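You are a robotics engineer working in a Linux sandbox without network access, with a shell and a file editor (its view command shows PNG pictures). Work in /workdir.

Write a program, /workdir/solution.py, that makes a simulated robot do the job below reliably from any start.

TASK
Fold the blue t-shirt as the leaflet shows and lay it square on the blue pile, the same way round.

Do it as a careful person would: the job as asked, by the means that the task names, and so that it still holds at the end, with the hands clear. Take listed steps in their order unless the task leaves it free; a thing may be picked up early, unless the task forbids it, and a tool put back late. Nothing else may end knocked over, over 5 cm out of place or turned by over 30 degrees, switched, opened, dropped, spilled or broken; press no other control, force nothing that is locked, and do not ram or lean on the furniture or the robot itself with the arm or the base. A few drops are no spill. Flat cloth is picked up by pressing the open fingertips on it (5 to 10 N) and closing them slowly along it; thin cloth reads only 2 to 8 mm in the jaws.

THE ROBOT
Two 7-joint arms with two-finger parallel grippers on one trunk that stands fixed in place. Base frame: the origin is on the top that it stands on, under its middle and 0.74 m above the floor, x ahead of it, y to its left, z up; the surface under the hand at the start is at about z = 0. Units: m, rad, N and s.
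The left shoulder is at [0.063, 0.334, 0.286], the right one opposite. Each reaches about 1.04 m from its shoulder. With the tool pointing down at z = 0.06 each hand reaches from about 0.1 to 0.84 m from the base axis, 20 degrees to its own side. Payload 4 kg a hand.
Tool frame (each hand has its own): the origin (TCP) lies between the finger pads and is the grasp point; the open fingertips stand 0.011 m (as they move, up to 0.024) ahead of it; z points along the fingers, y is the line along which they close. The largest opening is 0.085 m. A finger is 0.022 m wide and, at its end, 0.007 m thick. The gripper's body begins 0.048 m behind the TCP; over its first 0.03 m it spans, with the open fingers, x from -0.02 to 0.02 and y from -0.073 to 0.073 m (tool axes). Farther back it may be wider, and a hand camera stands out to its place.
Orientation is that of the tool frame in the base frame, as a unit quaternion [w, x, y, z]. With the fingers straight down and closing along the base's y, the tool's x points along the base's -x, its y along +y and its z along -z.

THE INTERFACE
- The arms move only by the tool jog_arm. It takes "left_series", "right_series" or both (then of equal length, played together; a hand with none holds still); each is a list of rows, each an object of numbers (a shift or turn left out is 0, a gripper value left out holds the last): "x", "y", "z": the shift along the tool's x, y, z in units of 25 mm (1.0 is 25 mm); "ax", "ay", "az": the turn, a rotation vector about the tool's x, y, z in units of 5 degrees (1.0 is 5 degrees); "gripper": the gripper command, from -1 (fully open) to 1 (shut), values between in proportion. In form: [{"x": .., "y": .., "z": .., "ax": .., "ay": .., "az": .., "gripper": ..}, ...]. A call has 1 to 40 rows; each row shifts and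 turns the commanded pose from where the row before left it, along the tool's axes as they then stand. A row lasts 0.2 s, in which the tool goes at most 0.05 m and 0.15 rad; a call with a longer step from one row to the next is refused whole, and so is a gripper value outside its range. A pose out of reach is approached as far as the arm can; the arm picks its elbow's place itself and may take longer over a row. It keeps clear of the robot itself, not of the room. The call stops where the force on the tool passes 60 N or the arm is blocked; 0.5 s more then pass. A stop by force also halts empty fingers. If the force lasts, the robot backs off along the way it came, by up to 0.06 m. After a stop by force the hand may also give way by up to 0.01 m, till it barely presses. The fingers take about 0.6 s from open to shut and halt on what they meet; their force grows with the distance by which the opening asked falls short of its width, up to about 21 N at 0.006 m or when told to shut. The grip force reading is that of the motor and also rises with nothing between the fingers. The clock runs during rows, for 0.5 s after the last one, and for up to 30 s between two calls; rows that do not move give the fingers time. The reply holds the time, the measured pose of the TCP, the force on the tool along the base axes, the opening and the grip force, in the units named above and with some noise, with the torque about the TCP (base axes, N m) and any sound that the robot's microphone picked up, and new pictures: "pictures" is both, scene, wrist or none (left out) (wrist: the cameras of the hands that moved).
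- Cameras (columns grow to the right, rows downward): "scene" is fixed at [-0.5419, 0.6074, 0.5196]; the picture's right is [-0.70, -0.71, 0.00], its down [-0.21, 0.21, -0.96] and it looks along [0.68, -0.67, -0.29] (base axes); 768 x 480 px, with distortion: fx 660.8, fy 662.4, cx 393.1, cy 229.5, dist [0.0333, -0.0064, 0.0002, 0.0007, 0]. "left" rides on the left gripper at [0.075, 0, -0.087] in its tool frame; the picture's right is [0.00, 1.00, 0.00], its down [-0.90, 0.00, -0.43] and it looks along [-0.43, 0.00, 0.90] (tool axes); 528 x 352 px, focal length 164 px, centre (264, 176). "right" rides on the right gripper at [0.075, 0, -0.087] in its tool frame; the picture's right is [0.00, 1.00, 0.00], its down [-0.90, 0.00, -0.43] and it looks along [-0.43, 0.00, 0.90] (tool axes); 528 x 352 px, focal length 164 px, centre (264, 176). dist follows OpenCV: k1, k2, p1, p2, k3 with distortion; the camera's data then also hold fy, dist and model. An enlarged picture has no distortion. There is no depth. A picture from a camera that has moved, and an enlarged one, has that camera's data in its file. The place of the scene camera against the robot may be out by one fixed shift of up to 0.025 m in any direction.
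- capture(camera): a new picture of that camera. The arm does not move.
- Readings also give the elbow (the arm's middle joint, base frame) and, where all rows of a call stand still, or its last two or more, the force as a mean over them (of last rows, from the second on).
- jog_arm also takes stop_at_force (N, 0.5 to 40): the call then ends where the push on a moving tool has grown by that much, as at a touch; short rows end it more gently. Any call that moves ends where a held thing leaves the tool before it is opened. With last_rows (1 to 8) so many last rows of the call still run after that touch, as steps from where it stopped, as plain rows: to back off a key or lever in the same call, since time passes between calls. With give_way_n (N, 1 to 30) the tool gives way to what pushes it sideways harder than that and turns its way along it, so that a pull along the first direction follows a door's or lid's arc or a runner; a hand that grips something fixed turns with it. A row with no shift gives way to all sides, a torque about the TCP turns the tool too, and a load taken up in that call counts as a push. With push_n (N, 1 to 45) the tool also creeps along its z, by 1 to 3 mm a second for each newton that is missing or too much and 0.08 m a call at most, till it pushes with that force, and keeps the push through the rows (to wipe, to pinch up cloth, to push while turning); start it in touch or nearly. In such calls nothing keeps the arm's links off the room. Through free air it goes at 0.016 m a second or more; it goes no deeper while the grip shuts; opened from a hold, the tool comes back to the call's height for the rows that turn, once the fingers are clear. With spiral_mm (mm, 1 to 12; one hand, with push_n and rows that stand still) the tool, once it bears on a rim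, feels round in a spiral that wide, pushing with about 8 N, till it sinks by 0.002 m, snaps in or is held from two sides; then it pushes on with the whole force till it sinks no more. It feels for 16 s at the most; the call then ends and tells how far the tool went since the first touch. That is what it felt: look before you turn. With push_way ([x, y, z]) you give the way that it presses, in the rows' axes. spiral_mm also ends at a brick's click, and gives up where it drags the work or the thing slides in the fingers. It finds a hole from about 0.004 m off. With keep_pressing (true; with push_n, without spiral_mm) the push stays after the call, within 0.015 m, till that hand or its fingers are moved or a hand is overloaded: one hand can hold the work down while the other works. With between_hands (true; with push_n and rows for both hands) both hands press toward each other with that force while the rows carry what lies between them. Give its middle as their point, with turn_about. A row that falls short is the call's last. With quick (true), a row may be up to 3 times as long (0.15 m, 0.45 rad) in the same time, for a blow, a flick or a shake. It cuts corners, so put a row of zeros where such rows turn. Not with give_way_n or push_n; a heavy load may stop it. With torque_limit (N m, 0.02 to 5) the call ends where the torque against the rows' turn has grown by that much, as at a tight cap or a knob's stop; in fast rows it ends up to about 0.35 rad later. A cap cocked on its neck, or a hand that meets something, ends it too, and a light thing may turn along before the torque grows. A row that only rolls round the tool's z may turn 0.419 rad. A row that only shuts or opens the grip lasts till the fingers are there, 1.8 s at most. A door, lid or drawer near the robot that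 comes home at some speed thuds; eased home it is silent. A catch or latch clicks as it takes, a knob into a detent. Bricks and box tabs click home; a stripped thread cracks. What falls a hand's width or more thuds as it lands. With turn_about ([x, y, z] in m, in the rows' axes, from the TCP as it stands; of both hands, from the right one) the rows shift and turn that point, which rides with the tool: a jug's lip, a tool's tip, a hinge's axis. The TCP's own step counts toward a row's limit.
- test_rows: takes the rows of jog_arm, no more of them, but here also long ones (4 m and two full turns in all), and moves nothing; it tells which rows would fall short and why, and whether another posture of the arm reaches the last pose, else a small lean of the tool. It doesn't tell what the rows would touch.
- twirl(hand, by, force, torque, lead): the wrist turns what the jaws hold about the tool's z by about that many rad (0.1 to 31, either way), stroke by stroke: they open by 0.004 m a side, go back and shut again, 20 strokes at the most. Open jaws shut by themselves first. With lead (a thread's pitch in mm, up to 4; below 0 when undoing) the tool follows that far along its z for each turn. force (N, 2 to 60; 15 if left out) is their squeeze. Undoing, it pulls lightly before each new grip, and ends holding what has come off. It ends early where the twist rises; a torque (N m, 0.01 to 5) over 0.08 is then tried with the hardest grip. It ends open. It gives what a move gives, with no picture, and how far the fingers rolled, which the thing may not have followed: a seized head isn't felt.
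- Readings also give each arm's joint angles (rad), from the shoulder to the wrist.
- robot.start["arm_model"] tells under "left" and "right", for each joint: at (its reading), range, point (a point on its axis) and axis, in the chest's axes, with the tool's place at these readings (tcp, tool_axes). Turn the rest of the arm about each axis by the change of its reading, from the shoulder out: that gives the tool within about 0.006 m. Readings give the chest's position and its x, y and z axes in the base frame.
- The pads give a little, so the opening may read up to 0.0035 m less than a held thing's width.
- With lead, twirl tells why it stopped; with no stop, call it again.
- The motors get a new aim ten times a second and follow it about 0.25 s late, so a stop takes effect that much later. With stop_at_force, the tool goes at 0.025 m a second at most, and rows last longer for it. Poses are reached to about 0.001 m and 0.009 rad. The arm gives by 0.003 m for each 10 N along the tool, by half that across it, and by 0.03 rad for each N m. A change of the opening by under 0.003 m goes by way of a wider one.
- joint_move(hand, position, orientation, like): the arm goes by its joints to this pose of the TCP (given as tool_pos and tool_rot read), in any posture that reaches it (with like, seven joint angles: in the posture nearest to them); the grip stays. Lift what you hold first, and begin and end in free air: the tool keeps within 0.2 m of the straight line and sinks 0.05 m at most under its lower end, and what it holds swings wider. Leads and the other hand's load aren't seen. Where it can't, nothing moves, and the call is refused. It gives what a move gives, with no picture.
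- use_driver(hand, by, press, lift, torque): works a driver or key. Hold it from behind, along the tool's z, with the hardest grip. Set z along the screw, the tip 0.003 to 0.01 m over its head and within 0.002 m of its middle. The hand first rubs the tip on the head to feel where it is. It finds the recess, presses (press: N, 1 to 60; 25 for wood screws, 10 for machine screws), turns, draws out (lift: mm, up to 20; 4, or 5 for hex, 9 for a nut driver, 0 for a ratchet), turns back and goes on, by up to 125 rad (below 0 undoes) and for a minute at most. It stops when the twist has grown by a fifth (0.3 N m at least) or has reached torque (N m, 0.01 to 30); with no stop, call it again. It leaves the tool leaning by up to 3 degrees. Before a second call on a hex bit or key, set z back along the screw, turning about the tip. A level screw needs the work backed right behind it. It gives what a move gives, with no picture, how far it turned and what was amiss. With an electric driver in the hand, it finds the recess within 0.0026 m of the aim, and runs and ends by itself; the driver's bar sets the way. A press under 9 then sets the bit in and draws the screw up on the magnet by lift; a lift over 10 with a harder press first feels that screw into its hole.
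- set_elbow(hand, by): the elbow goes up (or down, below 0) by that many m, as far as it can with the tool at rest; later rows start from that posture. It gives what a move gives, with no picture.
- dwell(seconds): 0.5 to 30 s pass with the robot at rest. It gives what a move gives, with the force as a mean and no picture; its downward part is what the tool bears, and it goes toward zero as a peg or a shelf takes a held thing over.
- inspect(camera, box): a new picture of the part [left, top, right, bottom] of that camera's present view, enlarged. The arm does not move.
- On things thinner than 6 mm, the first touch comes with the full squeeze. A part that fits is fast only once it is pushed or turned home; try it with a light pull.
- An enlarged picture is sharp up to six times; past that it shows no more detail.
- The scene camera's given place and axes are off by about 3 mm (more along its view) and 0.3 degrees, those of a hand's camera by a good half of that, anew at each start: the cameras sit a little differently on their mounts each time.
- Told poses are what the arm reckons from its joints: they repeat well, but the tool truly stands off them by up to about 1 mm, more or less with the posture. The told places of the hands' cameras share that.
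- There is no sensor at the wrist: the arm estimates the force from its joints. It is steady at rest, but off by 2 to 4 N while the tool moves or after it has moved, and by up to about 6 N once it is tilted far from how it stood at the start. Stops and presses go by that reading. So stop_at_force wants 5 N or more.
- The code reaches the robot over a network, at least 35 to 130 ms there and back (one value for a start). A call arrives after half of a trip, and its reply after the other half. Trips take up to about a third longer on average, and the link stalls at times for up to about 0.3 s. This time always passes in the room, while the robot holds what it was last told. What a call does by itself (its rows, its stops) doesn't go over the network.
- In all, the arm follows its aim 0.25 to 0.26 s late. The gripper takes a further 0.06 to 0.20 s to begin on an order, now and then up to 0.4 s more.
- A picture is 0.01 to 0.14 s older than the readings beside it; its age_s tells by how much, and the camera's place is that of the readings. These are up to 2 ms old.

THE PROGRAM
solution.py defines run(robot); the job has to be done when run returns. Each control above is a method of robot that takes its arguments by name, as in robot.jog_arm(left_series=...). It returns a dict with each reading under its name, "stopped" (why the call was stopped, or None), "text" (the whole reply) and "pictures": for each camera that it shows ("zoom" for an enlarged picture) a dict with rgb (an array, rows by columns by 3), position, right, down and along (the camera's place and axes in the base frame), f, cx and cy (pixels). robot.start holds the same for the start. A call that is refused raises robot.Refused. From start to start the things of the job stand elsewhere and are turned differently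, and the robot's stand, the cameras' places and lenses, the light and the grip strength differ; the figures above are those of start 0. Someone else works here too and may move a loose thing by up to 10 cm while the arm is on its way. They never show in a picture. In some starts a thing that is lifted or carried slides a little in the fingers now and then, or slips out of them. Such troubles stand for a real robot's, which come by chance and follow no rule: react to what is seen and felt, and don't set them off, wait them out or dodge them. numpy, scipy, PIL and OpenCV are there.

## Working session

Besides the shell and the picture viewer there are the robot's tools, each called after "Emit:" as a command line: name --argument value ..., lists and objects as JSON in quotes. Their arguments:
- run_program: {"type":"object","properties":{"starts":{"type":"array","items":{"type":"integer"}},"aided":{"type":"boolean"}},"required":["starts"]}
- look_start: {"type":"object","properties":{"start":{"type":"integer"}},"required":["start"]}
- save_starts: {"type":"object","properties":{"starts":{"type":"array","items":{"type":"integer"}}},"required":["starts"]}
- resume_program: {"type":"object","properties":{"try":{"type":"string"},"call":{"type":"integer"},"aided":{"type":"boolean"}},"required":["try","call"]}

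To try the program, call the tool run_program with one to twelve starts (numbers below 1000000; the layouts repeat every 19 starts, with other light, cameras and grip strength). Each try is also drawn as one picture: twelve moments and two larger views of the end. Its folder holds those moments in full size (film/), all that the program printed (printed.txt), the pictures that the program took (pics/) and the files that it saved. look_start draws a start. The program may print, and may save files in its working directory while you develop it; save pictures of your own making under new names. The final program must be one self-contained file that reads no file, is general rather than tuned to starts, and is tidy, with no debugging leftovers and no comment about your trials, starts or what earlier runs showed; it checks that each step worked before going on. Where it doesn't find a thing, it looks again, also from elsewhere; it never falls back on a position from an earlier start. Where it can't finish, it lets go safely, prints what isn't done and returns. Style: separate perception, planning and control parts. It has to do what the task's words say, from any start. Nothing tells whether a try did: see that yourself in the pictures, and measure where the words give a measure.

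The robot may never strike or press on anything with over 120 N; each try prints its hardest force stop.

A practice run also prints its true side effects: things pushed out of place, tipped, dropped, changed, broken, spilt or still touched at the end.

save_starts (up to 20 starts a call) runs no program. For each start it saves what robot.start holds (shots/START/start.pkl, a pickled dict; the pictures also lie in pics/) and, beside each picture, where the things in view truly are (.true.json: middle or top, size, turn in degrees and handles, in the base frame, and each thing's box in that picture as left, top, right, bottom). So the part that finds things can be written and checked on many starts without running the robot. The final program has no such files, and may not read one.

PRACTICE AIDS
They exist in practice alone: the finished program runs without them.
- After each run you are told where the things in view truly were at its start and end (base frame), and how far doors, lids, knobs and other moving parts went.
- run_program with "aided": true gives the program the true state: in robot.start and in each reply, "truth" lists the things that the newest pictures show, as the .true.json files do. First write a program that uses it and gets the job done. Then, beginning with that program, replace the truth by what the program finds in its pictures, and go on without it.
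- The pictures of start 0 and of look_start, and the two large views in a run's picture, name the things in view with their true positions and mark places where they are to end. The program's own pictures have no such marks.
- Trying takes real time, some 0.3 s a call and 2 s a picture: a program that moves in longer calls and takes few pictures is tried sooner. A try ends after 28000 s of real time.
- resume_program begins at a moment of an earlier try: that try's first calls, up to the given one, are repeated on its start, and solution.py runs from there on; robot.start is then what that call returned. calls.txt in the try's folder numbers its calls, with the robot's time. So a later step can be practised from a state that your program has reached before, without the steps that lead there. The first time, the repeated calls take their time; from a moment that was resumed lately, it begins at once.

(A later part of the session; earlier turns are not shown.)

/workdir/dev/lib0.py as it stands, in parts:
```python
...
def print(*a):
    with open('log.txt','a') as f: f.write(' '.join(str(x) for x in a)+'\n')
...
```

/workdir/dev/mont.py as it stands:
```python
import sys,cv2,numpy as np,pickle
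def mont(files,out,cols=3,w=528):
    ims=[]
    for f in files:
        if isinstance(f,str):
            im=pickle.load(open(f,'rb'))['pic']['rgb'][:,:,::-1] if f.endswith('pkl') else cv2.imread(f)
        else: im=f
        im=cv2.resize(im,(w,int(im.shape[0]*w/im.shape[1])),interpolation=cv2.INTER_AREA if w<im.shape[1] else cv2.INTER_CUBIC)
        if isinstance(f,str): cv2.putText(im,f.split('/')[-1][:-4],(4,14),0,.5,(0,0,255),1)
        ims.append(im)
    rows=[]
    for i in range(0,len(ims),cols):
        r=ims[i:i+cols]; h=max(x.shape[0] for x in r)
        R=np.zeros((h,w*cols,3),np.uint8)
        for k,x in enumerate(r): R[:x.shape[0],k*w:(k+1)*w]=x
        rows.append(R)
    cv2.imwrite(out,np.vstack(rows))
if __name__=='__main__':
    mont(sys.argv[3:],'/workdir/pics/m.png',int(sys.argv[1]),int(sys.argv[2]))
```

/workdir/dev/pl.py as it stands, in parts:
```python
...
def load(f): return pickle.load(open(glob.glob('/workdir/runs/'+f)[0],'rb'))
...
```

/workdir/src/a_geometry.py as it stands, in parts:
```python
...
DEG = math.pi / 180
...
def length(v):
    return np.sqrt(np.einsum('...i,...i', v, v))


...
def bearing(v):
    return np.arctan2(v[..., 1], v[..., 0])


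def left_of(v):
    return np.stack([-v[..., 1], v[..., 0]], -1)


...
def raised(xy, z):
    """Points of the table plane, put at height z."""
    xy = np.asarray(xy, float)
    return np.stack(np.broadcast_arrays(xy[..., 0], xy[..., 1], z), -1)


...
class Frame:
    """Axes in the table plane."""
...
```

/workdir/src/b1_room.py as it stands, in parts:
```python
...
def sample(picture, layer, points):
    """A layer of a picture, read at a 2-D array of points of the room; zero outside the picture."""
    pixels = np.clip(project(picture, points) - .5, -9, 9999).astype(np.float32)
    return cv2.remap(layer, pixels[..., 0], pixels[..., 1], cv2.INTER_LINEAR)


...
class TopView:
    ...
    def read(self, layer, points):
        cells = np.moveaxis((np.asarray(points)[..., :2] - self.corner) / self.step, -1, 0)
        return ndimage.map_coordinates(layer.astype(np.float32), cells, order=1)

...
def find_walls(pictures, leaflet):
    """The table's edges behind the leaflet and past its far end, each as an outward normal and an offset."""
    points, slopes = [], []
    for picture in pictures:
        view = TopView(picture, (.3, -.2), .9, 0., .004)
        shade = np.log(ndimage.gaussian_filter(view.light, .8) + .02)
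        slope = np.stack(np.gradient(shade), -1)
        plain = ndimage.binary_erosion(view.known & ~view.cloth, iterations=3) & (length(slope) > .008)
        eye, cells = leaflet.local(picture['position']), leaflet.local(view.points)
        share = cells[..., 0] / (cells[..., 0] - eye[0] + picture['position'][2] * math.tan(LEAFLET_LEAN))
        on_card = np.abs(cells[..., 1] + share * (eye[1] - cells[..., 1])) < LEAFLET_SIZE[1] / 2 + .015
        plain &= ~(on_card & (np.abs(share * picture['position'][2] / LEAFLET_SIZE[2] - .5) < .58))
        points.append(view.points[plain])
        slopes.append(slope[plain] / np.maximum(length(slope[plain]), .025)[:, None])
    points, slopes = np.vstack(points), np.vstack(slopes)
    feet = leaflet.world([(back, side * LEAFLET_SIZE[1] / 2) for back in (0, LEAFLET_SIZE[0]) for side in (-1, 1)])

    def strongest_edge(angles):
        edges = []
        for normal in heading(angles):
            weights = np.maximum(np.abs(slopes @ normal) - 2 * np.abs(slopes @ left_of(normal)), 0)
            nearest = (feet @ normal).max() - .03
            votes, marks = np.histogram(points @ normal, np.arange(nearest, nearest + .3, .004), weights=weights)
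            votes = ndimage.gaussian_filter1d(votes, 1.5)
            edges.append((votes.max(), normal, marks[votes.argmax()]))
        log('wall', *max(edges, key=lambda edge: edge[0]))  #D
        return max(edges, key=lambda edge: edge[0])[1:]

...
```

```bash
cd /workdir && cat src/f_job.py; cat dev/shim.py dev/build.py dev/mkx.py dev/x_tr.py dev/x_to.py
```

```text
# ======================================================================================================================
# The job
# ======================================================================================================================

ROUNDS = 4
LAYS = 10


class Job:
    def __init__(self, robot):
        self.body = Body(robot)
        self.room, self.planner, self.handler = self.body.room, self.body.planner, Handler(self.body)
        self.place = self.stage = self.cloth = self.frame = self.packet = None
        self.leniency = 1.
        self.undone = 'nothing has been done'

    # Looking

    def survey(self):
        """Finds the leaflet, the walls and the pile, and chooses where to fold."""
        body, room = self.body, self.room
        pictures = [body.robot.start['pictures'][hand] for hand in HANDS]
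        body.play({hand: [(raised(position, .4), rotation), (REST[hand][0], rotation)]
                   for hand, (position, rotation) in body.aims.items()}, .2)
        body.rest()
        pictures += [body.picture(hand) for hand in HANDS]
        leans = [('right', (-25, 0)), ('left', (-25, 0)), ('right', (0, 25)), ('left', (0, -25))]
        while True:
            room.leaflet = find_leaflet(pictures)
            sightings = [(picture, pile) for picture in pictures if (pile := find_pile(picture))]
            if room.leaflet and sightings:
                break
            if not leans:
                raise Trouble('the leaflet or the pile is nowhere to be seen')
            pictures.append(self.glance(*leans.pop(0)))
        room.pile, room.walls = sightings[-1][1], find_walls(pictures, room.leaflet)
        picture = self.over_pile()
        if pile := find_pile(picture):
            room.pile = find_pile(picture, pile_height(sightings + [(picture, pile)]) + .003) or pile
        self.place = choose_place(self.planner)
        keep('room', pics=pictures + [picture], state=(room.walls, *[(f.origin, f.angle) for f in (room.leaflet, room.pile.frame, self.place)], room.pile.size, room.pile.top))  #D

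    def glance(self, hand, lean):
        """A picture from a resting hand, taken with its wrist leant over by so many degrees."""
        position, rotation = self.body.aims[hand]
        self.body.play({hand: [(position - .05 * UP, turn(raised(left_of(np.array(lean) * DEG), 0.)) @ rotation)]})
        picture = self.body.picture(hand)
        self.body.play({hand: [(position, rotation)]})
        return picture

    def over_pile(self):
        """A picture of the pile from straight above."""
        middle = self.room.pile.frame.origin
        outward = unit(middle - self.body.arms['right'].shoulder[:2])
        over = raised(middle - .06 * outward, .33), tool_frame(bearing(outward))
        self.body.travel(self.body.reaching(dict(REST, right=over)))
        return self.body.close_up('right', raised(middle, self.room.pile.top), .19)

    def look(self):
        """Finds the shirt on the table, with the left hand's camera or else with the right one's."""
        self.body.rest()
        for hand in HANDS:
            if cloth := find_cloth(self.body.picture(hand), self.room):
                picture = self.body.close_up(hand, raised(cloth.middle, 0.), length(cloth.outline - cloth.middle).max() + .01)
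                keep('look', pic=picture)  #D
                self.cloth = find_cloth(picture, self.room) or cloth
                return
        raise Trouble('the shirt is nowhere to be seen')

    def see(self, folded=()):
        shirt = find_shirt(self.cloth, folded, self.frame if folded else None)
        self.frame = shirt.frame
        return shirt

    def attempt(self, make_plan):
        """Plans a stroke on the table and plays it; anew, after another look, if the hands miss the cloth."""
        for tries_left in (2, 1, 0):
            try:
                plan = make_plan()
                self.handler.perform(plan, self.cloth)
                return plan.stroke
            except Missed:
                log('MISSED', _tb.format_exc().splitlines()[-1])  #D
                if not tries_left:
                    raise
                self.handler.let_go()
                self.look()

    # The leaflet's steps

    def spread(self):
        """Lays the shirt out again and again till it lies flat, face down, in its place.

        A lay by the hem opens the top and the sleeves. One by the shoulders lets the front and the back fall into line.
        """
        hem_lays = 0
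        for lays in itertools.count():
            shirt = self.see()
            body, top = np.array(shirt.unevenness()) / (self.leniency + .12 * max(lays - 4, 0))
            placed = abs(wrap(self.frame.angle - self.place.angle)) < 9 * DEG and length(self.frame.origin - self.place.origin) < .035
            log('SHIRT', 'hem' * bool(shirt.hem_shows), 'up' * bool(shirt.face_up), 'area %.3f' % self.cloth.area, self.place.local(self.frame.origin), round(wrap(self.frame.angle - self.place.angle) / DEG), np.round(shirt.faults, 1))  #D
            if hem_lays and placed and not shirt.face_up and max(body, top) < 1:
                return
            if lays == LAYS:
                raise Trouble('the shirt will not lie flat')
            by_shoulders = not shirt.face_up and hem_lays > (0 if body > 1 else 1)
            stroke = self.attempt(lambda: plan_spread(self.planner, self.see(), self.stage, self.place, by_shoulders))
            hem_lays = hem_lays + 1 if isinstance(stroke, HemLay) else 0
            self.look()

    def fold_side(self, side, folded):
        """Folds in a side with its sleeve, and then whatever still sticks out there."""
        def fold():
            shirt = self.see(folded)
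            return self.planner.plan(side_fold(shirt.frame, shirt.length, side, self.cloth.edge))

        def outermost():
            local = self.see(folded + (side,)).frame.local(self.cloth.outline)
            return local[np.argmax(side * local[:, 1])]

        def tuck_in():
            s, w = outermost()
            return self.planner.plan(tuck(self.frame, s, w))

        for make_plan in (fold, tuck_in, tuck_in):
            self.attempt(make_plan)
            self.look()
            log('SIDE', outermost())  #D
            if side * outermost()[1] < HALF_WIDTH + .017 * self.leniency:
                return
        raise Trouble('a side sticks out')

    def fold_hem(self):
        def fold():
            shirt = self.see((1, -1))
            widths = np.array([shirt.width(s, HALF_WIDTH) for s in np.linspace(.03, .37, 5)])
            log('STRIP', shirt.length, widths)  #D
            if max(np.abs(widths - 2 * HALF_WIDTH).max(), SHIRT_LENGTH - shirt.length) > .025 * self.leniency:
                raise Trouble('the sides are not folded straight')
            return self.planner.plan(hem_fold(shirt.frame, shirt.length, self.cloth.edge))

        self.attempt(fold)
        self.look()

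    def turn_over(self):
        def lay():
            self.packet = Pile(*box_round(self.cloth.outline, self.frame.angle), 0.)
            unfilled = 1 - self.cloth.area / self.packet.size.prod()
            log('PACKET', self.packet.size, 'unfilled', unfilled)  #D
            if max(np.abs(self.packet.size - self.room.pile.size - .014).max() / .024, unfilled / .15) > self.leniency:
                raise Trouble('the folded shirt is not square')
            return self.planner.plan(TurnOver(self.packet, self.room.pile, self.cloth.edge))

        self.find_pile_again()
        self.attempt(lay)

    def find_pile_again(self):
        """Looks whether the pile still is where it was, and follows it if not."""
        for _ in range(3):
            old = self.room.pile
            pile = find_pile(self.over_pile(), old.top) or find_pile(self.body.picture('right'), old.top)
            if pile:
                self.room.pile = pile
                log('PILE', old.frame.local(pile.frame.origin), wrap(pile.frame.angle - old.frame.angle) / DEG, pile.size)  #D
                if length(pile.frame.origin - old.frame.origin) < .02:
                    return
        raise Trouble('the pile is nowhere to be seen')

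    def square_up(self):
        """Looks at the shirt on the pile and draws it into line if need be."""
        pile = self.room.pile
        for tries_left in (3, 2, 1, 0):
            picture = self.over_pile()
            keep('final', pics=[picture, self.body.picture('scene')])  #D
            found = find_on_pile(picture, pile, self.packet)
            if not found:
                raise Trouble('its print does not show')
            frame, jutting = found
            off = max(length(frame.origin - pile.frame.origin) / .013, abs(wrap(frame.angle - pile.frame.angle)) / (7 * DEG))
            stroke = square_up(frame, self.packet, pile)
            if off < 1 or not stroke or not tries_left:
                break
            try:
                self.handler.perform(self.planner.plan(stroke))
            except Missed:
                log('MISSED drag')  #D
                self.handler.let_go()
        if off > 1.7 or jutting > .028:
            raise Trouble('it does not lie square')

    def do(self):
        self.survey()
        for rounds_left in reversed(range(ROUNDS)):
            try:
                self.undone = 'the shirt is not folded'
                self.look()
                self.stage = self.stage or choose_stage(self.planner, self.cloth, self.place)
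                self.spread()
                self.fold_side(1, ())
                self.fold_side(-1, (1,))
                self.fold_hem()
                self.undone = 'the shirt is not on the pile'
                self.turn_over()
                break
            except Trouble:
                log('TROUBLE', _tb.format_exc().splitlines()[-1])  #D
                if not rounds_left:
                    raise
                self.handler.let_go()
                self.leniency += .1
        self.undone = 'the shirt is on the pile, but not neatly'
        self.square_up()


def run(robot):
    job = Job(robot)
    try:
        job.do()
        print('The shirt lies folded on the pile.')
        log('DONE')  #D
    except (Trouble, robot.Refused) as trouble:
        print(f'Not finished ({job.undone}): {trouble}.')
        log('FAILED', trouble)  #D
        with contextlib.suppress(Trouble, robot.Refused):
            job.handler.let_go()
            job.body.rest()


# ---- dev shim ----
import os as _os, pickle as _pickle, time as _time, traceback as _tb
_T0 = _time.time()
_S = dict(n=0, calls=0, truth={}, clock=0)
try: START = int(_os.getcwd().split('start')[-1].split('_')[0])
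except Exception: START = 0
K = START // 19
CAP = 5000
def _fmt(x):
    if isinstance(x, (np.ndarray, float, np.floating)): return str(np.round(np.asarray(x, float), 3).tolist())
    return str(x)
def log(*a):
    with open('log.txt', 'a') as f: f.write('[%d t%.0f r%.0f] ' % (_S['calls'], _S['clock'], _time.time() - _T0) + ' '.join(map(_fmt, a)) + '\n')
def keep(name, **what):
    _S['n'] += 1
    what['truth'] = dict(_S['truth'])
    _pickle.dump(what, open('%03d_%s.pkl' % (_S['n'], name), 'wb'))
    t = _S['truth'].get('blue t-shirt')
    log('KEEP', _S['n'], name, *(('open', t.get('lies_open'), 'top', t['top_z']) if t else ()))
class _Robot:
    def __init__(s, r):
        s.r = r; s.Refused = r.Refused; s.start = dict(r.start); s.resumed = 'arm_model' not in s.start or len(s.start.get('pictures') or {}) < 3
        if 'left_tool_pos' not in s.start: s.start.update(r.dwell(seconds=.5)); _S['calls'] += 1
        if s.resumed:
            s.start['arm_model'] = _MODEL
            s.start['pictures'] = {h: r.capture(camera=h)['pictures'][h] for h in HANDS}; _S['calls'] += 2
        s.see(s.start)
    def see(s, rep):
        for t in rep.get('truth') or []:
            if t['name'].startswith('folded') and t['centre'][2] < .045: continue
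            _S['truth'][t['name']] = t
        _S['clock'] = rep.get('clock', _S['clock'])
    def __getattr__(s, name):
        def call(**k):
            if _time.time() - _T0 > CAP: raise TimeoutError('dev cap')
            _S['calls'] += 1
            try: rep = getattr(s.r, name)(**k)
            except s.Refused as e:
                _S['calls'] -= 1; log('REFUSED', name, e); raise
            s.see(rep)
            if 'left_tool_pos' in rep and name not in ('capture', 'inspect'):
                log('  .', name[:3], *['%s %s F%s g%.1f' % (h[0], np.round(rep[h + '_tool_pos'], 3).tolist(), np.round(rep[h + '_wrist_force']).astype(int).tolist(), rep[h + '_finger_gap'] * 1000) for h in HANDS])
                open('q.txt', 'a').write(repr((_S['calls'], [rep[h + '_joint angles'] for h in HANDS])) + '\n')
                for line in rep.get('text', '').split('\n'):
                    if not line.startswith(('clock', 'left_', 'right_', 'chest', 'left joints', 'right joints', 'head pan')): log('   |', line)
            return rep
        return call
_run = run
def run(robot):
    robot = _Robot(robot)
    try: (experiment if 'experiment' in globals() else _run)(robot)
    except Exception: log('CRASH', ' ~ '.join(l.strip() for l in _tb.format_exc().splitlines() if '^^' not in l)[-450:])
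    log('END')
import sys,glob,pickle
src=''.join(open(f).read() for f in sorted(glob.glob('/workdir/src/[a-y]*_*.py')))
if 'final' in sys.argv:
    src=''.join(l for l in src.splitlines(True) if not l.rstrip().endswith('#D')).rstrip()+'\n'
else:
    if '\ndef run(' not in src: src+='\ndef run(robot): pass\n'
    src+=open('/workdir/dev/shim.py').read()+'\n_MODEL=%r\n'%pickle.load(open('/workdir/shots/0/start.pkl','rb'))['arm_model']
    for f in sys.argv[1:]: src+=open(f).read()
compile(src,'solution.py','exec')
open('/workdir/solution.py','w').write(src); print('built',len(src.splitlines()))
# usage: mkx.py RUN body.py  -> builds solution.py for a resume, with job.room restored
import sys,subprocess,pickle,glob,numpy as np
run=sys.argv[1]
w,l,p,pl,size,top=pickle.load(open(glob.glob('/workdir/runs/%s/*room.pkl'%run)[0],'rb'))['state']
fr=lambda f:'Frame(np.array(%r),%r)'%(np.array(f[0]).tolist(),float(f[1]))
open('/tmp/x_head.py','w').write('''
def resumed(robot):
    job=Job(robot); r=job.room
    r.walls=[(np.array(n),o) for n,o in %r]; r.leaflet=%s; r.pile=Pile(%s,np.array(%r),%r); job.place=job.frame=%s
    keep('room',pics=[],state=(r.walls, *[(f.origin, f.angle) for f in (r.leaflet, r.pile.frame, job.place)], r.pile.size, r.pile.top))
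    return job
'''%([(np.array(n).tolist(),float(o)) for n,o in w],fr(l),fr(p),np.array(size).tolist(),float(top),fr(pl)))
subprocess.run(['python','/workdir/dev/build.py','/tmp/x_head.py']+sys.argv[2:])
_follow=Handler.follow
def follow(self,plan,at,goal,holding=False):
    for k in (5,13,16,18):
        if holding and at<k<goal:
            at=_follow(self,plan,at,k,holding); keep('hang',pics=[self.body.picture(c) for c in('scene','right')]); t=_S['truth']['blue t-shirt']
            log('TRUE',np.c_[self.body.room.pile.frame.local(t['own_corners']+[t['neck']]),np.array(t['own_corners']+[t['neck']])[:,2]])
    return _follow(self,plan,at,goal,holding)
Handler.follow=follow
def experiment(robot):
    job=resumed(robot); job.look(); job.find_pile_again=lambda:0; job.turn_over()
    keep('final',pics=[job.over_pile(),job.body.picture('scene')])
def experiment(robot):
    job=resumed(robot); job.look(); job.turn_over(); job.square_up()
```

```bash
cd /workdir && cat dev/sum.py dev/pl.py dev/t12.py && python dev/sum.py 032 | cut -c1-900
```

```text
# compact story of each run: python dev/sum.py RUNPREFIX...
import sys,glob,re
for p in sys.argv[1:]:
  for f in sorted(glob.glob('/workdir/runs/%s*/log.txt'%p)):
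    out=[];n=''
    for l in open(f):
        m=re.match(r'\[(\d+) t(\d+) r(\d+)\] (.*)',l)
        if not m: continue
        c,t,r,x=m.groups(); w=x.split()
        if not w: continue
        mm=lambda s:re.sub(r'-?\d*\.\d+',lambda k:str(round(float(k.group())*1000)),s).replace(' ','')
        if w[0]=='KEEP' and w[2] in('look','final'): out.append('#'+w[1])
        elif w[0]=='PLAN': out.append('%s(%d,%s)'%(w[1][:2] if w[1]!='Fold' else 'F',float(w[3]),w[5][1:]))
        elif w[0]=='SHIRT':
            fl=eval(x[x.rindex('['):]); k=max(range(6),key=lambda i:fl[i]); out.append(('h' if 'hem' in w else '')+('u' if 'up' in w else '')+'LCWHSR'[k]+str(fl[k]) if 'hem' in w else 'a'+w[w.index('area')+1][2:])
        elif w[0] in('SIDE','STRIP','PACKET'): out.append(w[0][:2]+mm(x[len(w[0]):].replace('unfilled','u')))
        elif w[0]=='ONPILE': out.append('ON'+mm(x[6:x.index('sun')].replace('beyond','b')))
        elif w[0] in('MISSED','TROUBLE','FAILED','CRASH'): out.append('<%s@%s %s>'%(w[0][:4],c,x.split(': ')[-1][-38:]))
        elif w[0] in('REPOSTURE','REFUSED'): out.append(w[0][:3])
        elif w[0]=='|' and ('stopped' in x or 'reach' in x or 'leant' in x): out.append('<@%s %s>'%(c,'slip' if 'left the tool' in x else x[x.index('(')+1:][:60] if 'reach' in x else x[5:90]))
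        elif w[0] in('DONE','END'): out.append(w[0]+(' r'+r if w[0]=='END' else ''))
        elif w[0].isupper() and w[0] not in('KEEP','PILE') and len(w[0])>3: out.append(mm(x))
    print(f.split('/')[-2][9:]+':',' '.join(out))
import sys,pickle,time
sys.path.insert(0,'/workdir/dev')
import glob
exec(''.join(open(f).read() for f in sorted(glob.glob('/workdir/src/[a-y]*_*.py'))))
from lay import things
from mont import mont
np.set_printoptions(precision=3,suppress=True,linewidth=160)
if 'Pile' not in globals():
    @dataclass
    class Pile:
        frame:Frame
        size:np.ndarray
        top:float
def log(*a): pass
def keep(*a,**k): pass
A_={0:.62,3:.6,7:.62,10:.65,11:.6}
def setup(s):
    st=pickle.load(open(f'/workdir/shots/{s}/start.pkl','rb'))
    arms={h:Arm(st['arm_model'][h],st['chest position'],st['chest axes']) for h in HANDS}
    T=things(s); l=T['leaflet']; p=T.get('folded blue t-shirt',dict(centre=[.061,-.564],yaw=-99))
    a=(l['yaw']+90)*DEG
    room=Room([(heading(0.),A_[s])] if s in A_ else [(heading(45*DEG),.445)],Frame(np.array(l['centre'][:2])-heading(a)*.0965,a),Pile(Frame(np.array(p['centre'][:2]),(p['yaw']+90)*DEG),np.array([.229,.189]),.062))
    n=-left_of(room.walls[0][0]); room.walls.append((n,room.pile.frame.origin@n+.22))
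    return st,arms,room
def desc(pl):
    out=[]
    for h in HANDS:
        P=pl.poses[h]; tl=lambda R:round(math.degrees(math.acos(-R[2,2])))
        out.append('%s@%s yaw%4d tilt %s'%(h[0],pl.pinches[h].point,bearing(P[0][1][:,0])/DEG,[tl(P[i][1]) for i in(1,len(P)//2,-2)]))
    return 'cost %6.1f strain %.2f '%(pl.cost,pl.strain)+' '.join(out)+' '+str(pl.settings)
def side(F,sg,ws=.2):
    inw=-sg*F.across
    return Fold([edge_pinch(F.world((.025,sg*.15)),inw),edge_pinch(F.world((.31,sg*ws)),inw)],Frame(F.world((0,sg*.092)),bearing(inw)),25*DEG,.012,.004)
def hem(F):
    return Fold([edge_pinch(F.world((0,sg*.07)),F.along) for sg in(-1,1)],Frame(F.world((.205,0)),F.angle),35*DEG,.025,.004)
def over(F,pile):
    ps=[edge_pinch(F.world((.415,sg*.07)),-F.along) for sg in(-1,1)]
    end=Frame(pile.frame.world((.08,0)),pile.frame.angle)
    return Lay(ps,.145,.2,[Lay.start(ps,end,1)],[.008,.008,.04],None,.062,30*DEG,.02)
def why(P,pl):
    out=[];c={}
    for h in HANDS:
        q=pl.postures[h];a=P.arms[h];c[h]=a.spheres(q);g=P.room.gaps(c[h])
        names=['trunk']+['wall%d'%i for i in range(len(P.room.walls))]+['leaf','pile','table']
        for n,x in zip(names,g):
            if x.min()<.021: out.append('%s:%s%.0f@%d'%(h[0],n,x.min()*1000,x.argmin()))
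        j=a.room_in_joints(q)
        for k in range(7):
            if j[:,k].min()<.085: out.append('%s:q%d %.2f@%d'%(h[0],k+1,j[:,k].min(),j[:,k].argmin()))
        s=np.array([a.stretch(*p) for p in pl.poses[h]])
        if s.max()>.98: out.append('%s:far%.3f@%d'%(h[0],s.max(),s.argmax()))
    b=between(c['left'],c['right'])
    if b.min()<.021: out.append('arms%.0f@%d'%(b.min()*1000,b.argmin()))
    return ' '.join(out)
def load(f): return pickle.load(open(glob.glob('/workdir/runs/'+f)[0],'rb'))
def from_run(d):
    s=int(d.split('start')[-1])%19; st=pickle.load(open(f'/workdir/shots/{s}/start.pkl','rb'))
    arms={h:Arm(st['arm_model'][h],st['chest position'],st['chest axes']) for h in HANDS}
    w,l,p,pl,size,top=load(d+'/*room.pkl')['state']
    room=Room(w,Frame(*l),Pile(Frame(*p),size,top))
    return Planner(arms,room),Frame(*pl)
def qs(d): return {c:dict(zip(HANDS,map(np.array,q))) for c,q in map(eval,open('/workdir/runs/%s/q.txt'%d))}
def state(P,q):
    out=[];c={}
    for h in HANDS:
        a=P.arms[h];c[h]=a.spheres(q[h]);g=P.room.gaps(c[h]); p,R=a.pose(q[h])
        out.append('%s q%s p%s tilt%d '%(h[0],np.round(q[h],1).tolist(),np.round(p,2).tolist(),math.degrees(math.acos(-R[2,2])))+' '.join('%s%.0f'%(n,x*1000) for n,x in zip(['trunk','w0','w1','leaf','pile','table'],g) if x<.025))
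    return ' | '.join(out).replace(', ',',')+' arms%.0f'%(1000*between(c['left'],c['right']))
def body_at(P,q):
    b=Body.__new__(Body); b.arms,b.room,b.planner=P.arms,P.room,P; b.reading={h+'_joint angles':q[h] for h in HANDS}; return b
def route(P,q,g=None):
    b=body_at(P,q); t=time.time()
    try: r=b.route(g or b.reaching(REST))
    except Trouble: return 'NONE(%.0fs)'%(time.time()-t)
    cur=dict(q); tot=0
    for h,p in r: tot+=np.abs(p-cur[h]).max(); cur[h]=p
    return '%s(%.1frad,%.1fs)'%(''.join(h[0] for h,_ in r),tot,time.time()-t)
# whole chain of plans + routes for recorded rooms
exec(open('/workdir/dev/pl.py').read())
for d in sys.argv[1:]:
    d=d.replace('_','_start'); P,old=from_run(d); c=find_cloth(load(d+'/002_look.pkl')['pic'],P.room); t=time.time()
    place=choose_place(P); stage=choose_stage(P,c,place); pile=P.room.pile; t=time.time()-t
    packet=Pile(Frame(place.world((SHIRT_LENGTH-.112,0)),place.angle),np.array([.224,.19]),0.)
    sh=[(place.world((.4,w)),-place.along) for w in(-.115,.115)]
    pls=[plan_shake(P,c,stage)]+[P.plan(s) for s in(ideal_hem_lay(stage,1,place),ideal_hem_lay(stage,0,place),Shake(sh,place,.25),ideal_hem_lay(place,0,place),side_fold(place,.432,1),side_fold(place,.432,-1),hem_fold(place,.432),TurnOver(packet,pile))]
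    R=body_at(P,dict(left=0,right=0)).reaching(REST); out=[]
    for n,p in zip('sh up dn sho hem s1 s2 hf TO'.split(),pls):
        r=[route(P,R,{h:p.postures[h][0] for h in HANDS}),route(P,{h:p.postures[h][-1] for h in HANDS})]
        out.append('%s%d/%d%s'%(n,p.cost,p.strain*100,'!NOWAY'*any('NONE' in x for x in r)))
    print(int(d[9:])%19,'%ds'%t,round(old.angle/DEG)%360,round(place.angle/DEG)%360,round(stage.angle/DEG),' '.join(out),p.settings[[0,6,7,8]],flush=True)
72: #2 a034 Sh(6,.02) #6 hR3.2 He(75,.66) #10 hC0.9 F(8,.14) #14 SI[43,99] F(12,.15) #18 SI[160,-92] ST434[183,185,183,182,191] F(13,.09) #22 PA[224,206]u90 Tu(7,.06) #26 ON[-6,-1]-2b[[6,11],[8,15]] DONE END r3544
73: <@1 row 3: joint 6 at its end (1 is at the shoulder); short by 0> #2 a034 Sh(14,.12) #6 huR9.4 He(9,.18) #10 hR6.6 Sh(4,.04) #14 hC5.2 He(4,.02) #18 hC0.4 F(5,.11) #22 SI[352,96] F(15,.17) REP #26 SI[351,-94] ST440[179,183,182,178,180] F(18,.10) #30 PA[223,194]u62 Tu(5,.03) #34 ON[-9,8]3b[[15,17],[8,9]] DONE END r3962
74: #2 a034 Sh(6,.05) #6 huR10.6 He(11,.15) <MISS@52 a pinch came up empty> #9 He(9,.04) #13 hR10.1 Sh(2,.02) #17 hL12.3 He(14,.13) #21 hL1.5 Sh(2,.04) #25 huR9.7 He(32,.23) #29 hR3.0 Sh(2,.02) #33 hC5.1 He(4,.03) #37 hR1.2 F(2,.08) #41 SI[373,126] F(0,.03) #44 SI[154,105] F(12,.15) #48 SI[375,-121] F(0,.00) #51 SI[154,-94] ST432[181,186,182,163,139] <TROU@312 the sides are not folded straight> #52 a071 Sh(44,.04) <CRAS@327 dev cap> END r5032
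75: #2 a034 Sh(7,.02) #6 huR8.5 He(5,.04) #10 hR1.4 Sh(3,.05) <MISS@77 a pinch came up empty> #13 Sh(3,.02) <MISS@98 a pinch came up empty> #16 Sh(2,.02) #20 hC5.0 He(19,.41) <@145 row 1: the arm would meet the robot's body; short by 0.021 m> <@146 row 1: the arm would meet the robot's body; short by 0.04 m > <@147 row 1: the arm would meet the robot's body; short by 0.044 m> <@148 row 1: the arm would meet the robot's body; short by 0.042 m> <@149 row 1: the arm would meet the robot's body; short by 0.04 m > <@150 row 1: the arm would meet the robot's body; short by 0.043 m> <@151 row 1: the arm would meet the robot's body; short by 0.042 m> <@152 row 1: the arm would meet the robot's body; short by 0.041 m> REP <@153 slip> <TROU@153 commanded pose is now the measured one> #23 a063 Sh(7,.06) <@162 the left forearm leant on something, up to 22 N> <@162 stopped in row 3 (left hand): the a
76: #2 a034 Sh(3,.02) #6 huR8.6 He(9,.06) #10 hR5.9 Sh(2,.03) #14 hC4.9 He(5,.02) #18 hR2.2 Sh(2,.10) #22 hC5.0 He(5,.03) #26 hC0.4 F(2,.08) #30 SI[82,96] F(3,.03) #34 SI[109,-97] ST435[191,192,186,180,178] F(7,.06) #38 PA[225,196]u71 Tu(20,.08) #42 ON[-8,-4]0b[[11,12],[13,16]] DONE END r4656
79: #2 a035 Sh(5,.03) #6 hS1.8 He(25,.42) #10 hS0.6 F(8,.12) #14 SI[16,87] F(5,.05) #18 SI[78,-94] ST441[176,174,172,160,161] <TROU@111 the sides are not folded straight> #19 a072 Sh(12,.12) #23 huR7.6 He(58,.19) #27 hR5.0 Sh(2,.01) #31 hL0.6 He(7,.05) #35 hL0.3 F(2,.06) #39 SI[56,90] F(10,.09) <MISS@253 a pinch came up empty> #42 F(11,.09) #46 SI[71,-94] ST441[186,182,180,175,173] F(18,.24) #50 PA[222,202]u86 Tu(52,.14) <CRAS@318 dev cap> END r5049
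81: #2 a034 Sh(14,.07) #6 huR8.6 He(5,.05) #10 hR4.5 Sh(9,.14) #14 huR13.5 He(17,.20) #18 hR15.6 Sh(4,.09) #22 hR11.3 He(37,.10) #26 hR15.1 Sh(5,.06) <MISS@174 a pinch came up empty> #29 Sh(4,.06) <MISS@195 a pinch came up empty> #32 Sh(4,.04) <MISS@216 a pinch came up empty> <TROU@216 a pinch came up empty> REF #35 hR16.7 Sh(42,.10) #39 huR8.6 He(44,.52) #43 hR16.6 Sh(13,.30) <MISS@291 a pinch came up empty> #46 Sh(25,.46) <@309 row 1: the arm would meet the robot's body; short by 0.017 m> <@310 row 1: the arm would meet the robot's body; short by 0.023 m> <MISS@311 a pinch came up empty> #49 Sh(24,.51) <@327 row 1: the arm would meet the robot's body; short by 0.018 m> <@328 row 1: the arm would meet the robot's body; short by 0.024 m> <MISS@329 a pinch came up empty> <TROU@329 a pinch came up empty> #52 hR16.4 He(47,.20) <CRAS@353 dev cap> END r5034
84: #2 a034 Sh(12,.04) #6 huR10.7 Sh(19,.11) #10 huR7.0 He(89,.34) <@78 slip> <TROU@83 the cloth has slipped from the fingers> #14 a044 Sh(16,.12) #18 huR13.4 He(25,.30) #22 hR8.7 Sh(7,.04) #26 hC7.8 He(19,.04) #30 hC1.6 He(23,.05) <CRAS@217 dev cap> END r5009
85: #2 a034 Sh(14,.05) <@26 slip> <TROU@32 the cloth has slipped from the fingers> #6 a030 Sh(24,.07) #10 a071 Sh(20,.06) #14 a076 Sh(25,.10) #18 a078 Sh(32,.07) REF REF REF REF REF #22 a079 Sh(38,.06) REP #26 a082 Sh(44,.06) #30 a082 Sh(58,.24) <CRAS@218 dev cap> END r5042
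86: #2 a034 Sh(5,.03) REP REF REP REF REP REF <TROU@41 an arm has strayed from its way> #6 a073 Sh(10,.03) #10 hC8.6 He(6,.02) #14 hR1.1 Sh(1,.02) #18 hC5.4 He(10,.02) <TROU@135 the arms have no free way> #19 hC5.4 He(10,.02) <TROU@139 the arms have no free way> #20 hC5.5 He(10,.01) <TROU@143 the arms have no free way> <FAIL@143 FAILED the arms have no free way> END r3072
89: #2 a034 Sh(12,.03) <@18 row 4: the arm would meet the robot's body; short by 0.004 m> <@19 row 1: the arm would meet the robot's body; short by 0.006 m> <MISS@20 a pinch came up empty> #5 Sh(24,.05) REP #9 huR8.8 He(23,.17) #13 hR4.7 Sh(4,.06) #17 hC5.1 He(18,.11) #21 hR0.7 F(3,.03) #25 SI[186,97] F(5,.04) #29 SI[400,-96] ST432[181,188,189,186,189] F(9,.06) #33 PA[221,195]u78 Tu(9,.04) #37 ON[6,-26]4b[[23,15],[-2,41]] <FAIL@212 FAILED it does not lie square> END r3868
90: #2 a034 Sh(9,.06) #6 huR7.8 He(42,.47) #10 hR9.9 Sh(5,.03) REF REF REF #14 hC4.0 He(21,.03) #18 hL0.5 F(5,.16) #22 SI[120,94] F(5,.02) #26 SI[7,-98] ST432[186,188,185,180,178] F(20,.10) #30 PA[219,202]u109 Tu(9,.06) #34 ON[-2,4]0b[[7,14],[5,7]] DONE END r4088
```

```bash
cd /workdir && cat dev/v.py | head -30 && python dev/v.py -c shirt -r .3 -n 6 -p 300 runs/032_start76/0{06,10,14,18,22,26}_look.pkl runs/032_start74/0{06,13,17,21,25,29}_look.pkl runs/032_start81/0{06,10,14,18,22,26}_look.pkl runs/032_start85/0{06,10,14,18,22,30}_look.pkl
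```

```text
# usage: v.py [-c cx,cy] [-r reach] [-n cols] [-z height] [-p px] files...  -> top views to pics/m.png ; -w raw pictures
import sys,pickle,glob
exec(open('/workdir/dev/pl.py').read())
a=sys.argv[1:]; o=dict(c='.26,-.05',r='.32',n='4',z='.004',p='400',w='0',o='m')
while a and a[0].startswith('-'): o[a[0][1]]=a[1]; a=a[2:]
c=np.array(eval(o['c'])) if o['c'] not in('pile','shirt') else None; r=float(o['r']); px=int(o['p']); ims=[]
for f in a:
    d=pickle.load(open(f,'rb'))
    for pic in ([d['pic']] if 'pic' in d else d['pics'][:int(o.get('k',9))]):
        if o['w']=='1':
            im=cv2.resize(pic['rgb'],(px,int(px*pic['rgb'].shape[0]/pic['rgb'].shape[1])),interpolation=cv2.INTER_AREA)
        else:
            cc=c
            if o['c']=='pile':
                cc=pickle.load(open(glob.glob(f.rsplit('/',1)[0]+'/*room.pkl')[0],'rb'))['state'][2][0] if glob.glob(f.rsplit('/',1)[0]+'/*room.pkl') else np.array(d['truth']['folded blue t-shirt']['centre'][:2])
            if o['c']=='shirt': cc=np.array(d['truth']['blue t-shirt']['centre'][:2])
            g=np.linspace(r,-r,px); P=np.stack(np.meshgrid(cc[0]+g,cc[1]+g,indexing='ij'),-1)
            im=sample(pic,pic['rgb'],raised(P,float(o['z'])))
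        im=np.ascontiguousarray(im)
        t=d.get('truth',{}).get('blue t-shirt')
        if o.get('t') and t:
            for k,p in enumerate(t['own_corners']+[t['neck']] if 'own_corners' in t else []):
                u=project(pic,np.array(p))*px/pic['rgb'].shape[1] if o['w']=='1' else ((cc+r-np.array(p[:2]))/(2*r)*px)[::-1]
                cv2.circle(im,tuple(int(v) for v in u),3,[(255,0,0),(255,0,0),(0,255,0),(0,255,0),(255,0,255)][k],-1)
        cv2.putText(im,f.replace('runs/','').replace('.pkl','').replace('start',''),(3,14),0,.45,(255,0,0),1); ims.append(im)
n=int(o['n']); H=max(i.shape[0] for i in ims); ims=[np.pad(i,((0,H-i.shape[0]),(0,0),(0,0))) for i in ims]
while len(ims)%n: ims.append(ims[0]*0)
cv2.imwrite('/workdir/pics/%s.png'%o['o'],np.vstack([np.hstack(ims[i:i+n]) for i in range(0,len(ims),n)])[...,::-1])
```

View /workdir/pics/m.png

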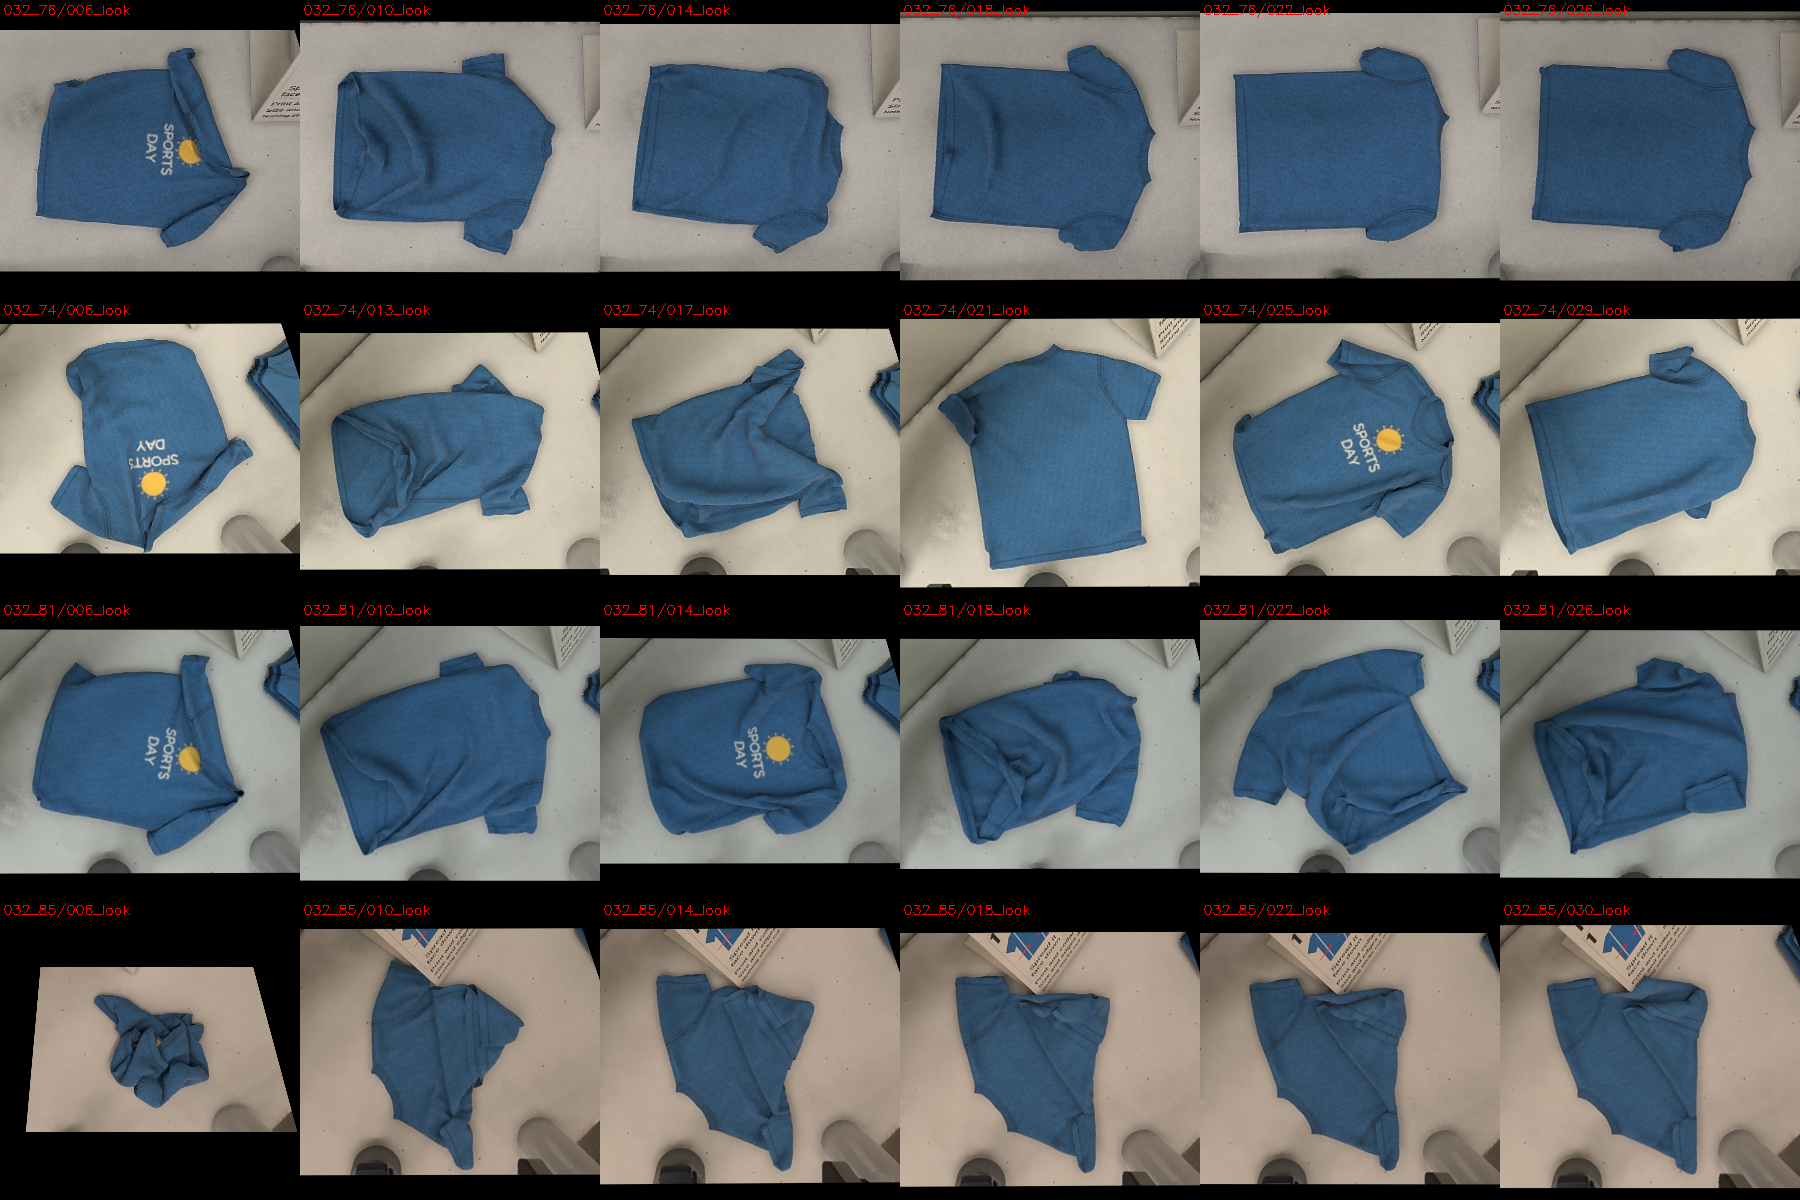

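```bash
cd /workdir && cat > dev/t15.py <<'E'
exec(open('/workdir/dev/pl.py').read())
import inspect
ims=[]
for d in sys.argv[1:]:
    r=load(d.replace('_','_start')+'/*room.pkl'); w=r['state'][0]; n,o=w[0]
    rows=[]
    for pic in r['pics'][:4]:
        t,u=np.meshgrid(np.arange(-.1,.5,.002),np.arange(.06,-.06,-.001)); base=.445 if abs(bearing(n))>.3 else round(o,2)
        P=(base+u)[...,None]*n+t[...,None]*left_of(n)
        im=np.ascontiguousarray(sample(pic,pic['rgb'],raised(P,0.))); im[60,:20]=(255,0,0); im[int(60-(o-base)*1000),-20:]=(0,255,0); rows.append(im)
    im=np.vstack([rows[0],rows[2]]); cv2.putText(im,'%s %.3f %d'%(d,o,round(bearing(n)/DEG)),(3,14),0,.45,(255,0,0),1); ims.append(im)
while len(ims)%6: ims.append(ims[0]*0)
cv2.imwrite('/workdir/pics/m.png',np.vstack([np.hstack(ims[i:i+6]) for i in range(0,len(ims),6)])[...,::-1])
E
python dev/t15.py 032_72 032_73 032_74 032_75 032_76 032_79 032_81 032_84 032_85 032_86 032_89 032_90; grep -h "wall" runs/030_*/log.txt runs/032_*/log.txt | awk 'NR%2==1{printf "%s%s:%s ", $6,$7,$8}'
```

```text
[1.0,0.007]:0.588 [0.707,0.707]:0.458 [0.702,0.712]:0.461 [1.0,0.014]:0.594 [0.679,0.734]:0.448 [0.679,0.734]:0.444 [1.0,0.0]:0.666 [0.7,0.714]:0.44 [1.0,0.001]:0.588 [1.0,0.001]:0.589 [0.679,0.734]:0.445 [0.698,0.716]:0.457 [0.682,0.731]:0.453 [0.698,0.717]:0.458 [0.699,0.715]:0.458 [0.702,0.712]:0.465 [1.0,0.012]:0.593 [1.0,0.01]:0.591 [0.694,0.72]:0.455 [0.702,0.712]:0.457 [0.694,0.72]:0.457 [1.0,0.004]:0.589 [0.672,0.741]:0.449 [0.683,0.73]:0.446 
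```

View /workdir/pics/m.png

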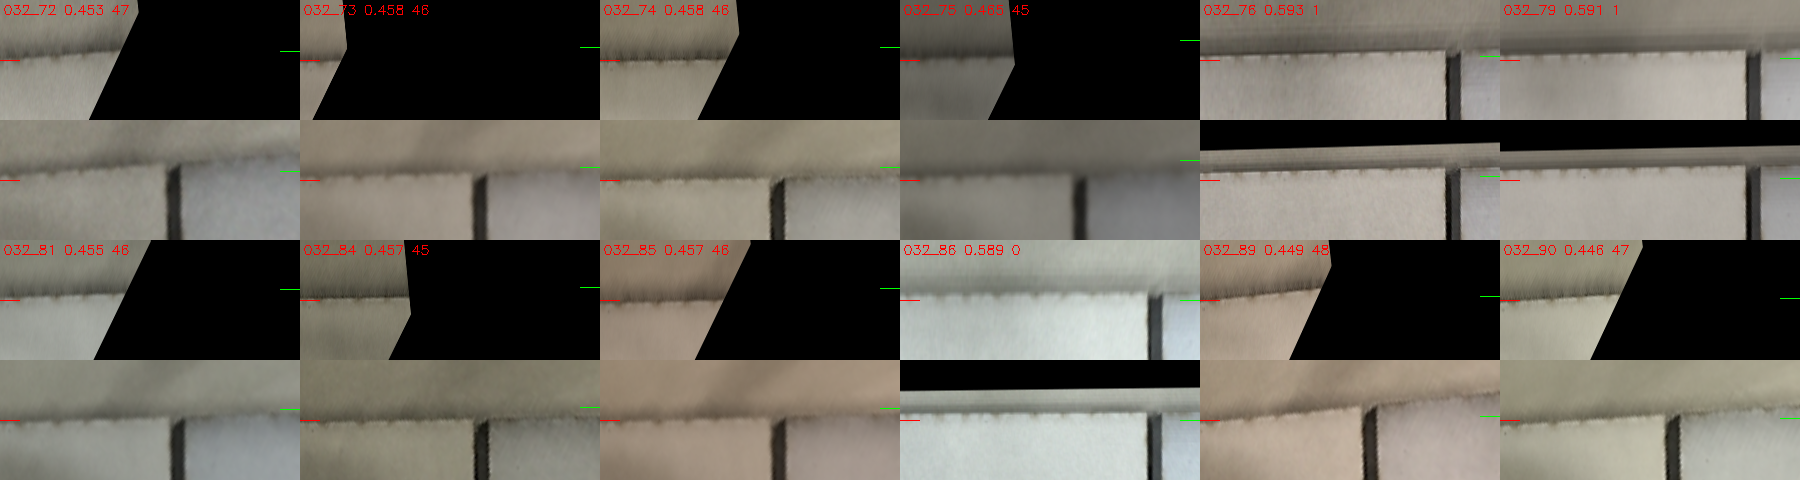

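```bash
cd /workdir && cat dev/ed.py && cp -r src bak/src_034 2>/dev/null; python - <<'E'
import re
f='/workdir/src/b1_room.py'; s=open(f).read()
s=s.replace("weights = np.maximum(np.abs(slopes @ normal) - 2 * np.abs(slopes @ left_of(normal)), 0)","weights = np.maximum(-slopes @ normal - 2 * np.abs(slopes @ left_of(normal)), 0)")
s=s.replace("np.maximum(length(slope[plain]), .025)","np.maximum(length(slope[plain]), .05)")
s=s.replace('''"""The table's edges behind the leaflet and past its far end, each as an outward normal and an offset."""''','''"""The lines at which the table gives way to shade behind the leaflet and past its far end: outward normals and offsets."""''')
open(f,'w').write(s)
E
cat > dev/t16.py <<'E'
exec(open('/workdir/dev/pl.py').read())
for f in sorted(glob.glob('/workdir/runs/03[02]_*/*room.pkl')):
    r=pickle.load(open(f,'rb')); old=r['state'][0]; w=find_walls(r['pics'][:4],Frame(*r['state'][1]))
    print(int(f.split('start')[1].split('/')[0])%19,' '.join('%d/%d'%(round(bearing(n)/DEG),o*1000) for n,o in w),'(%d)'%(old[1][1]*1000),end='; ')
E
python dev/t16.py
```

```text
def sub(f,a,b,cnt=1):
    s=open(f).read(); assert a in s,(f,a[:60]); open(f,'w').write(s.replace(a,b,cnt))
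def cut(f,a,b,new):
    s=open(f).read(); i=s.index(a); j=s.index(b,i) if b else len(s); open(f,'w').write(s[:i]+new+s[j:])
A,B1,B2,C,D,E,F=('/workdir/src/'+n for n in('a_geometry.py','b1_room.py','b2_shirt.py','c_arms.py','d_strokes.py','e_control.py','f_job.py'))
0 0/588 -90/835 (879); 1 45/438 -45/983 (1017); 2 44/441 -46/983 (1010); 3 0/591 -90/839 (880); 4 45/439 -45/985 (1015); 6 45/440 -45/986 (1012); 7 1/640 -89/786 (825); 8 46/439 -44/985 (1005); 10 0/592 -90/835 (875); 11 0/589 -90/835 (875); 12 46/435 -44/985 (1009); 14 45/439 -45/982 (1015); 15 44/443 -46/986 (1011); 16 45/441 -45/983 (1014); 17 46/437 -44/982 (1010); 18 45/440 -45/982 (1016); 0 0/591 -90/832 (879); 3 1/591 -89/836 (884); 5 46/439 -44/983 (1013); 8 45/437 -45/984 (984); 9 46/438 -44/987 (1018); 10 0/589 -90/834 (870); 13 46/440 -44/983 (1008); 14 45/439 -45/983 (1015); 
```

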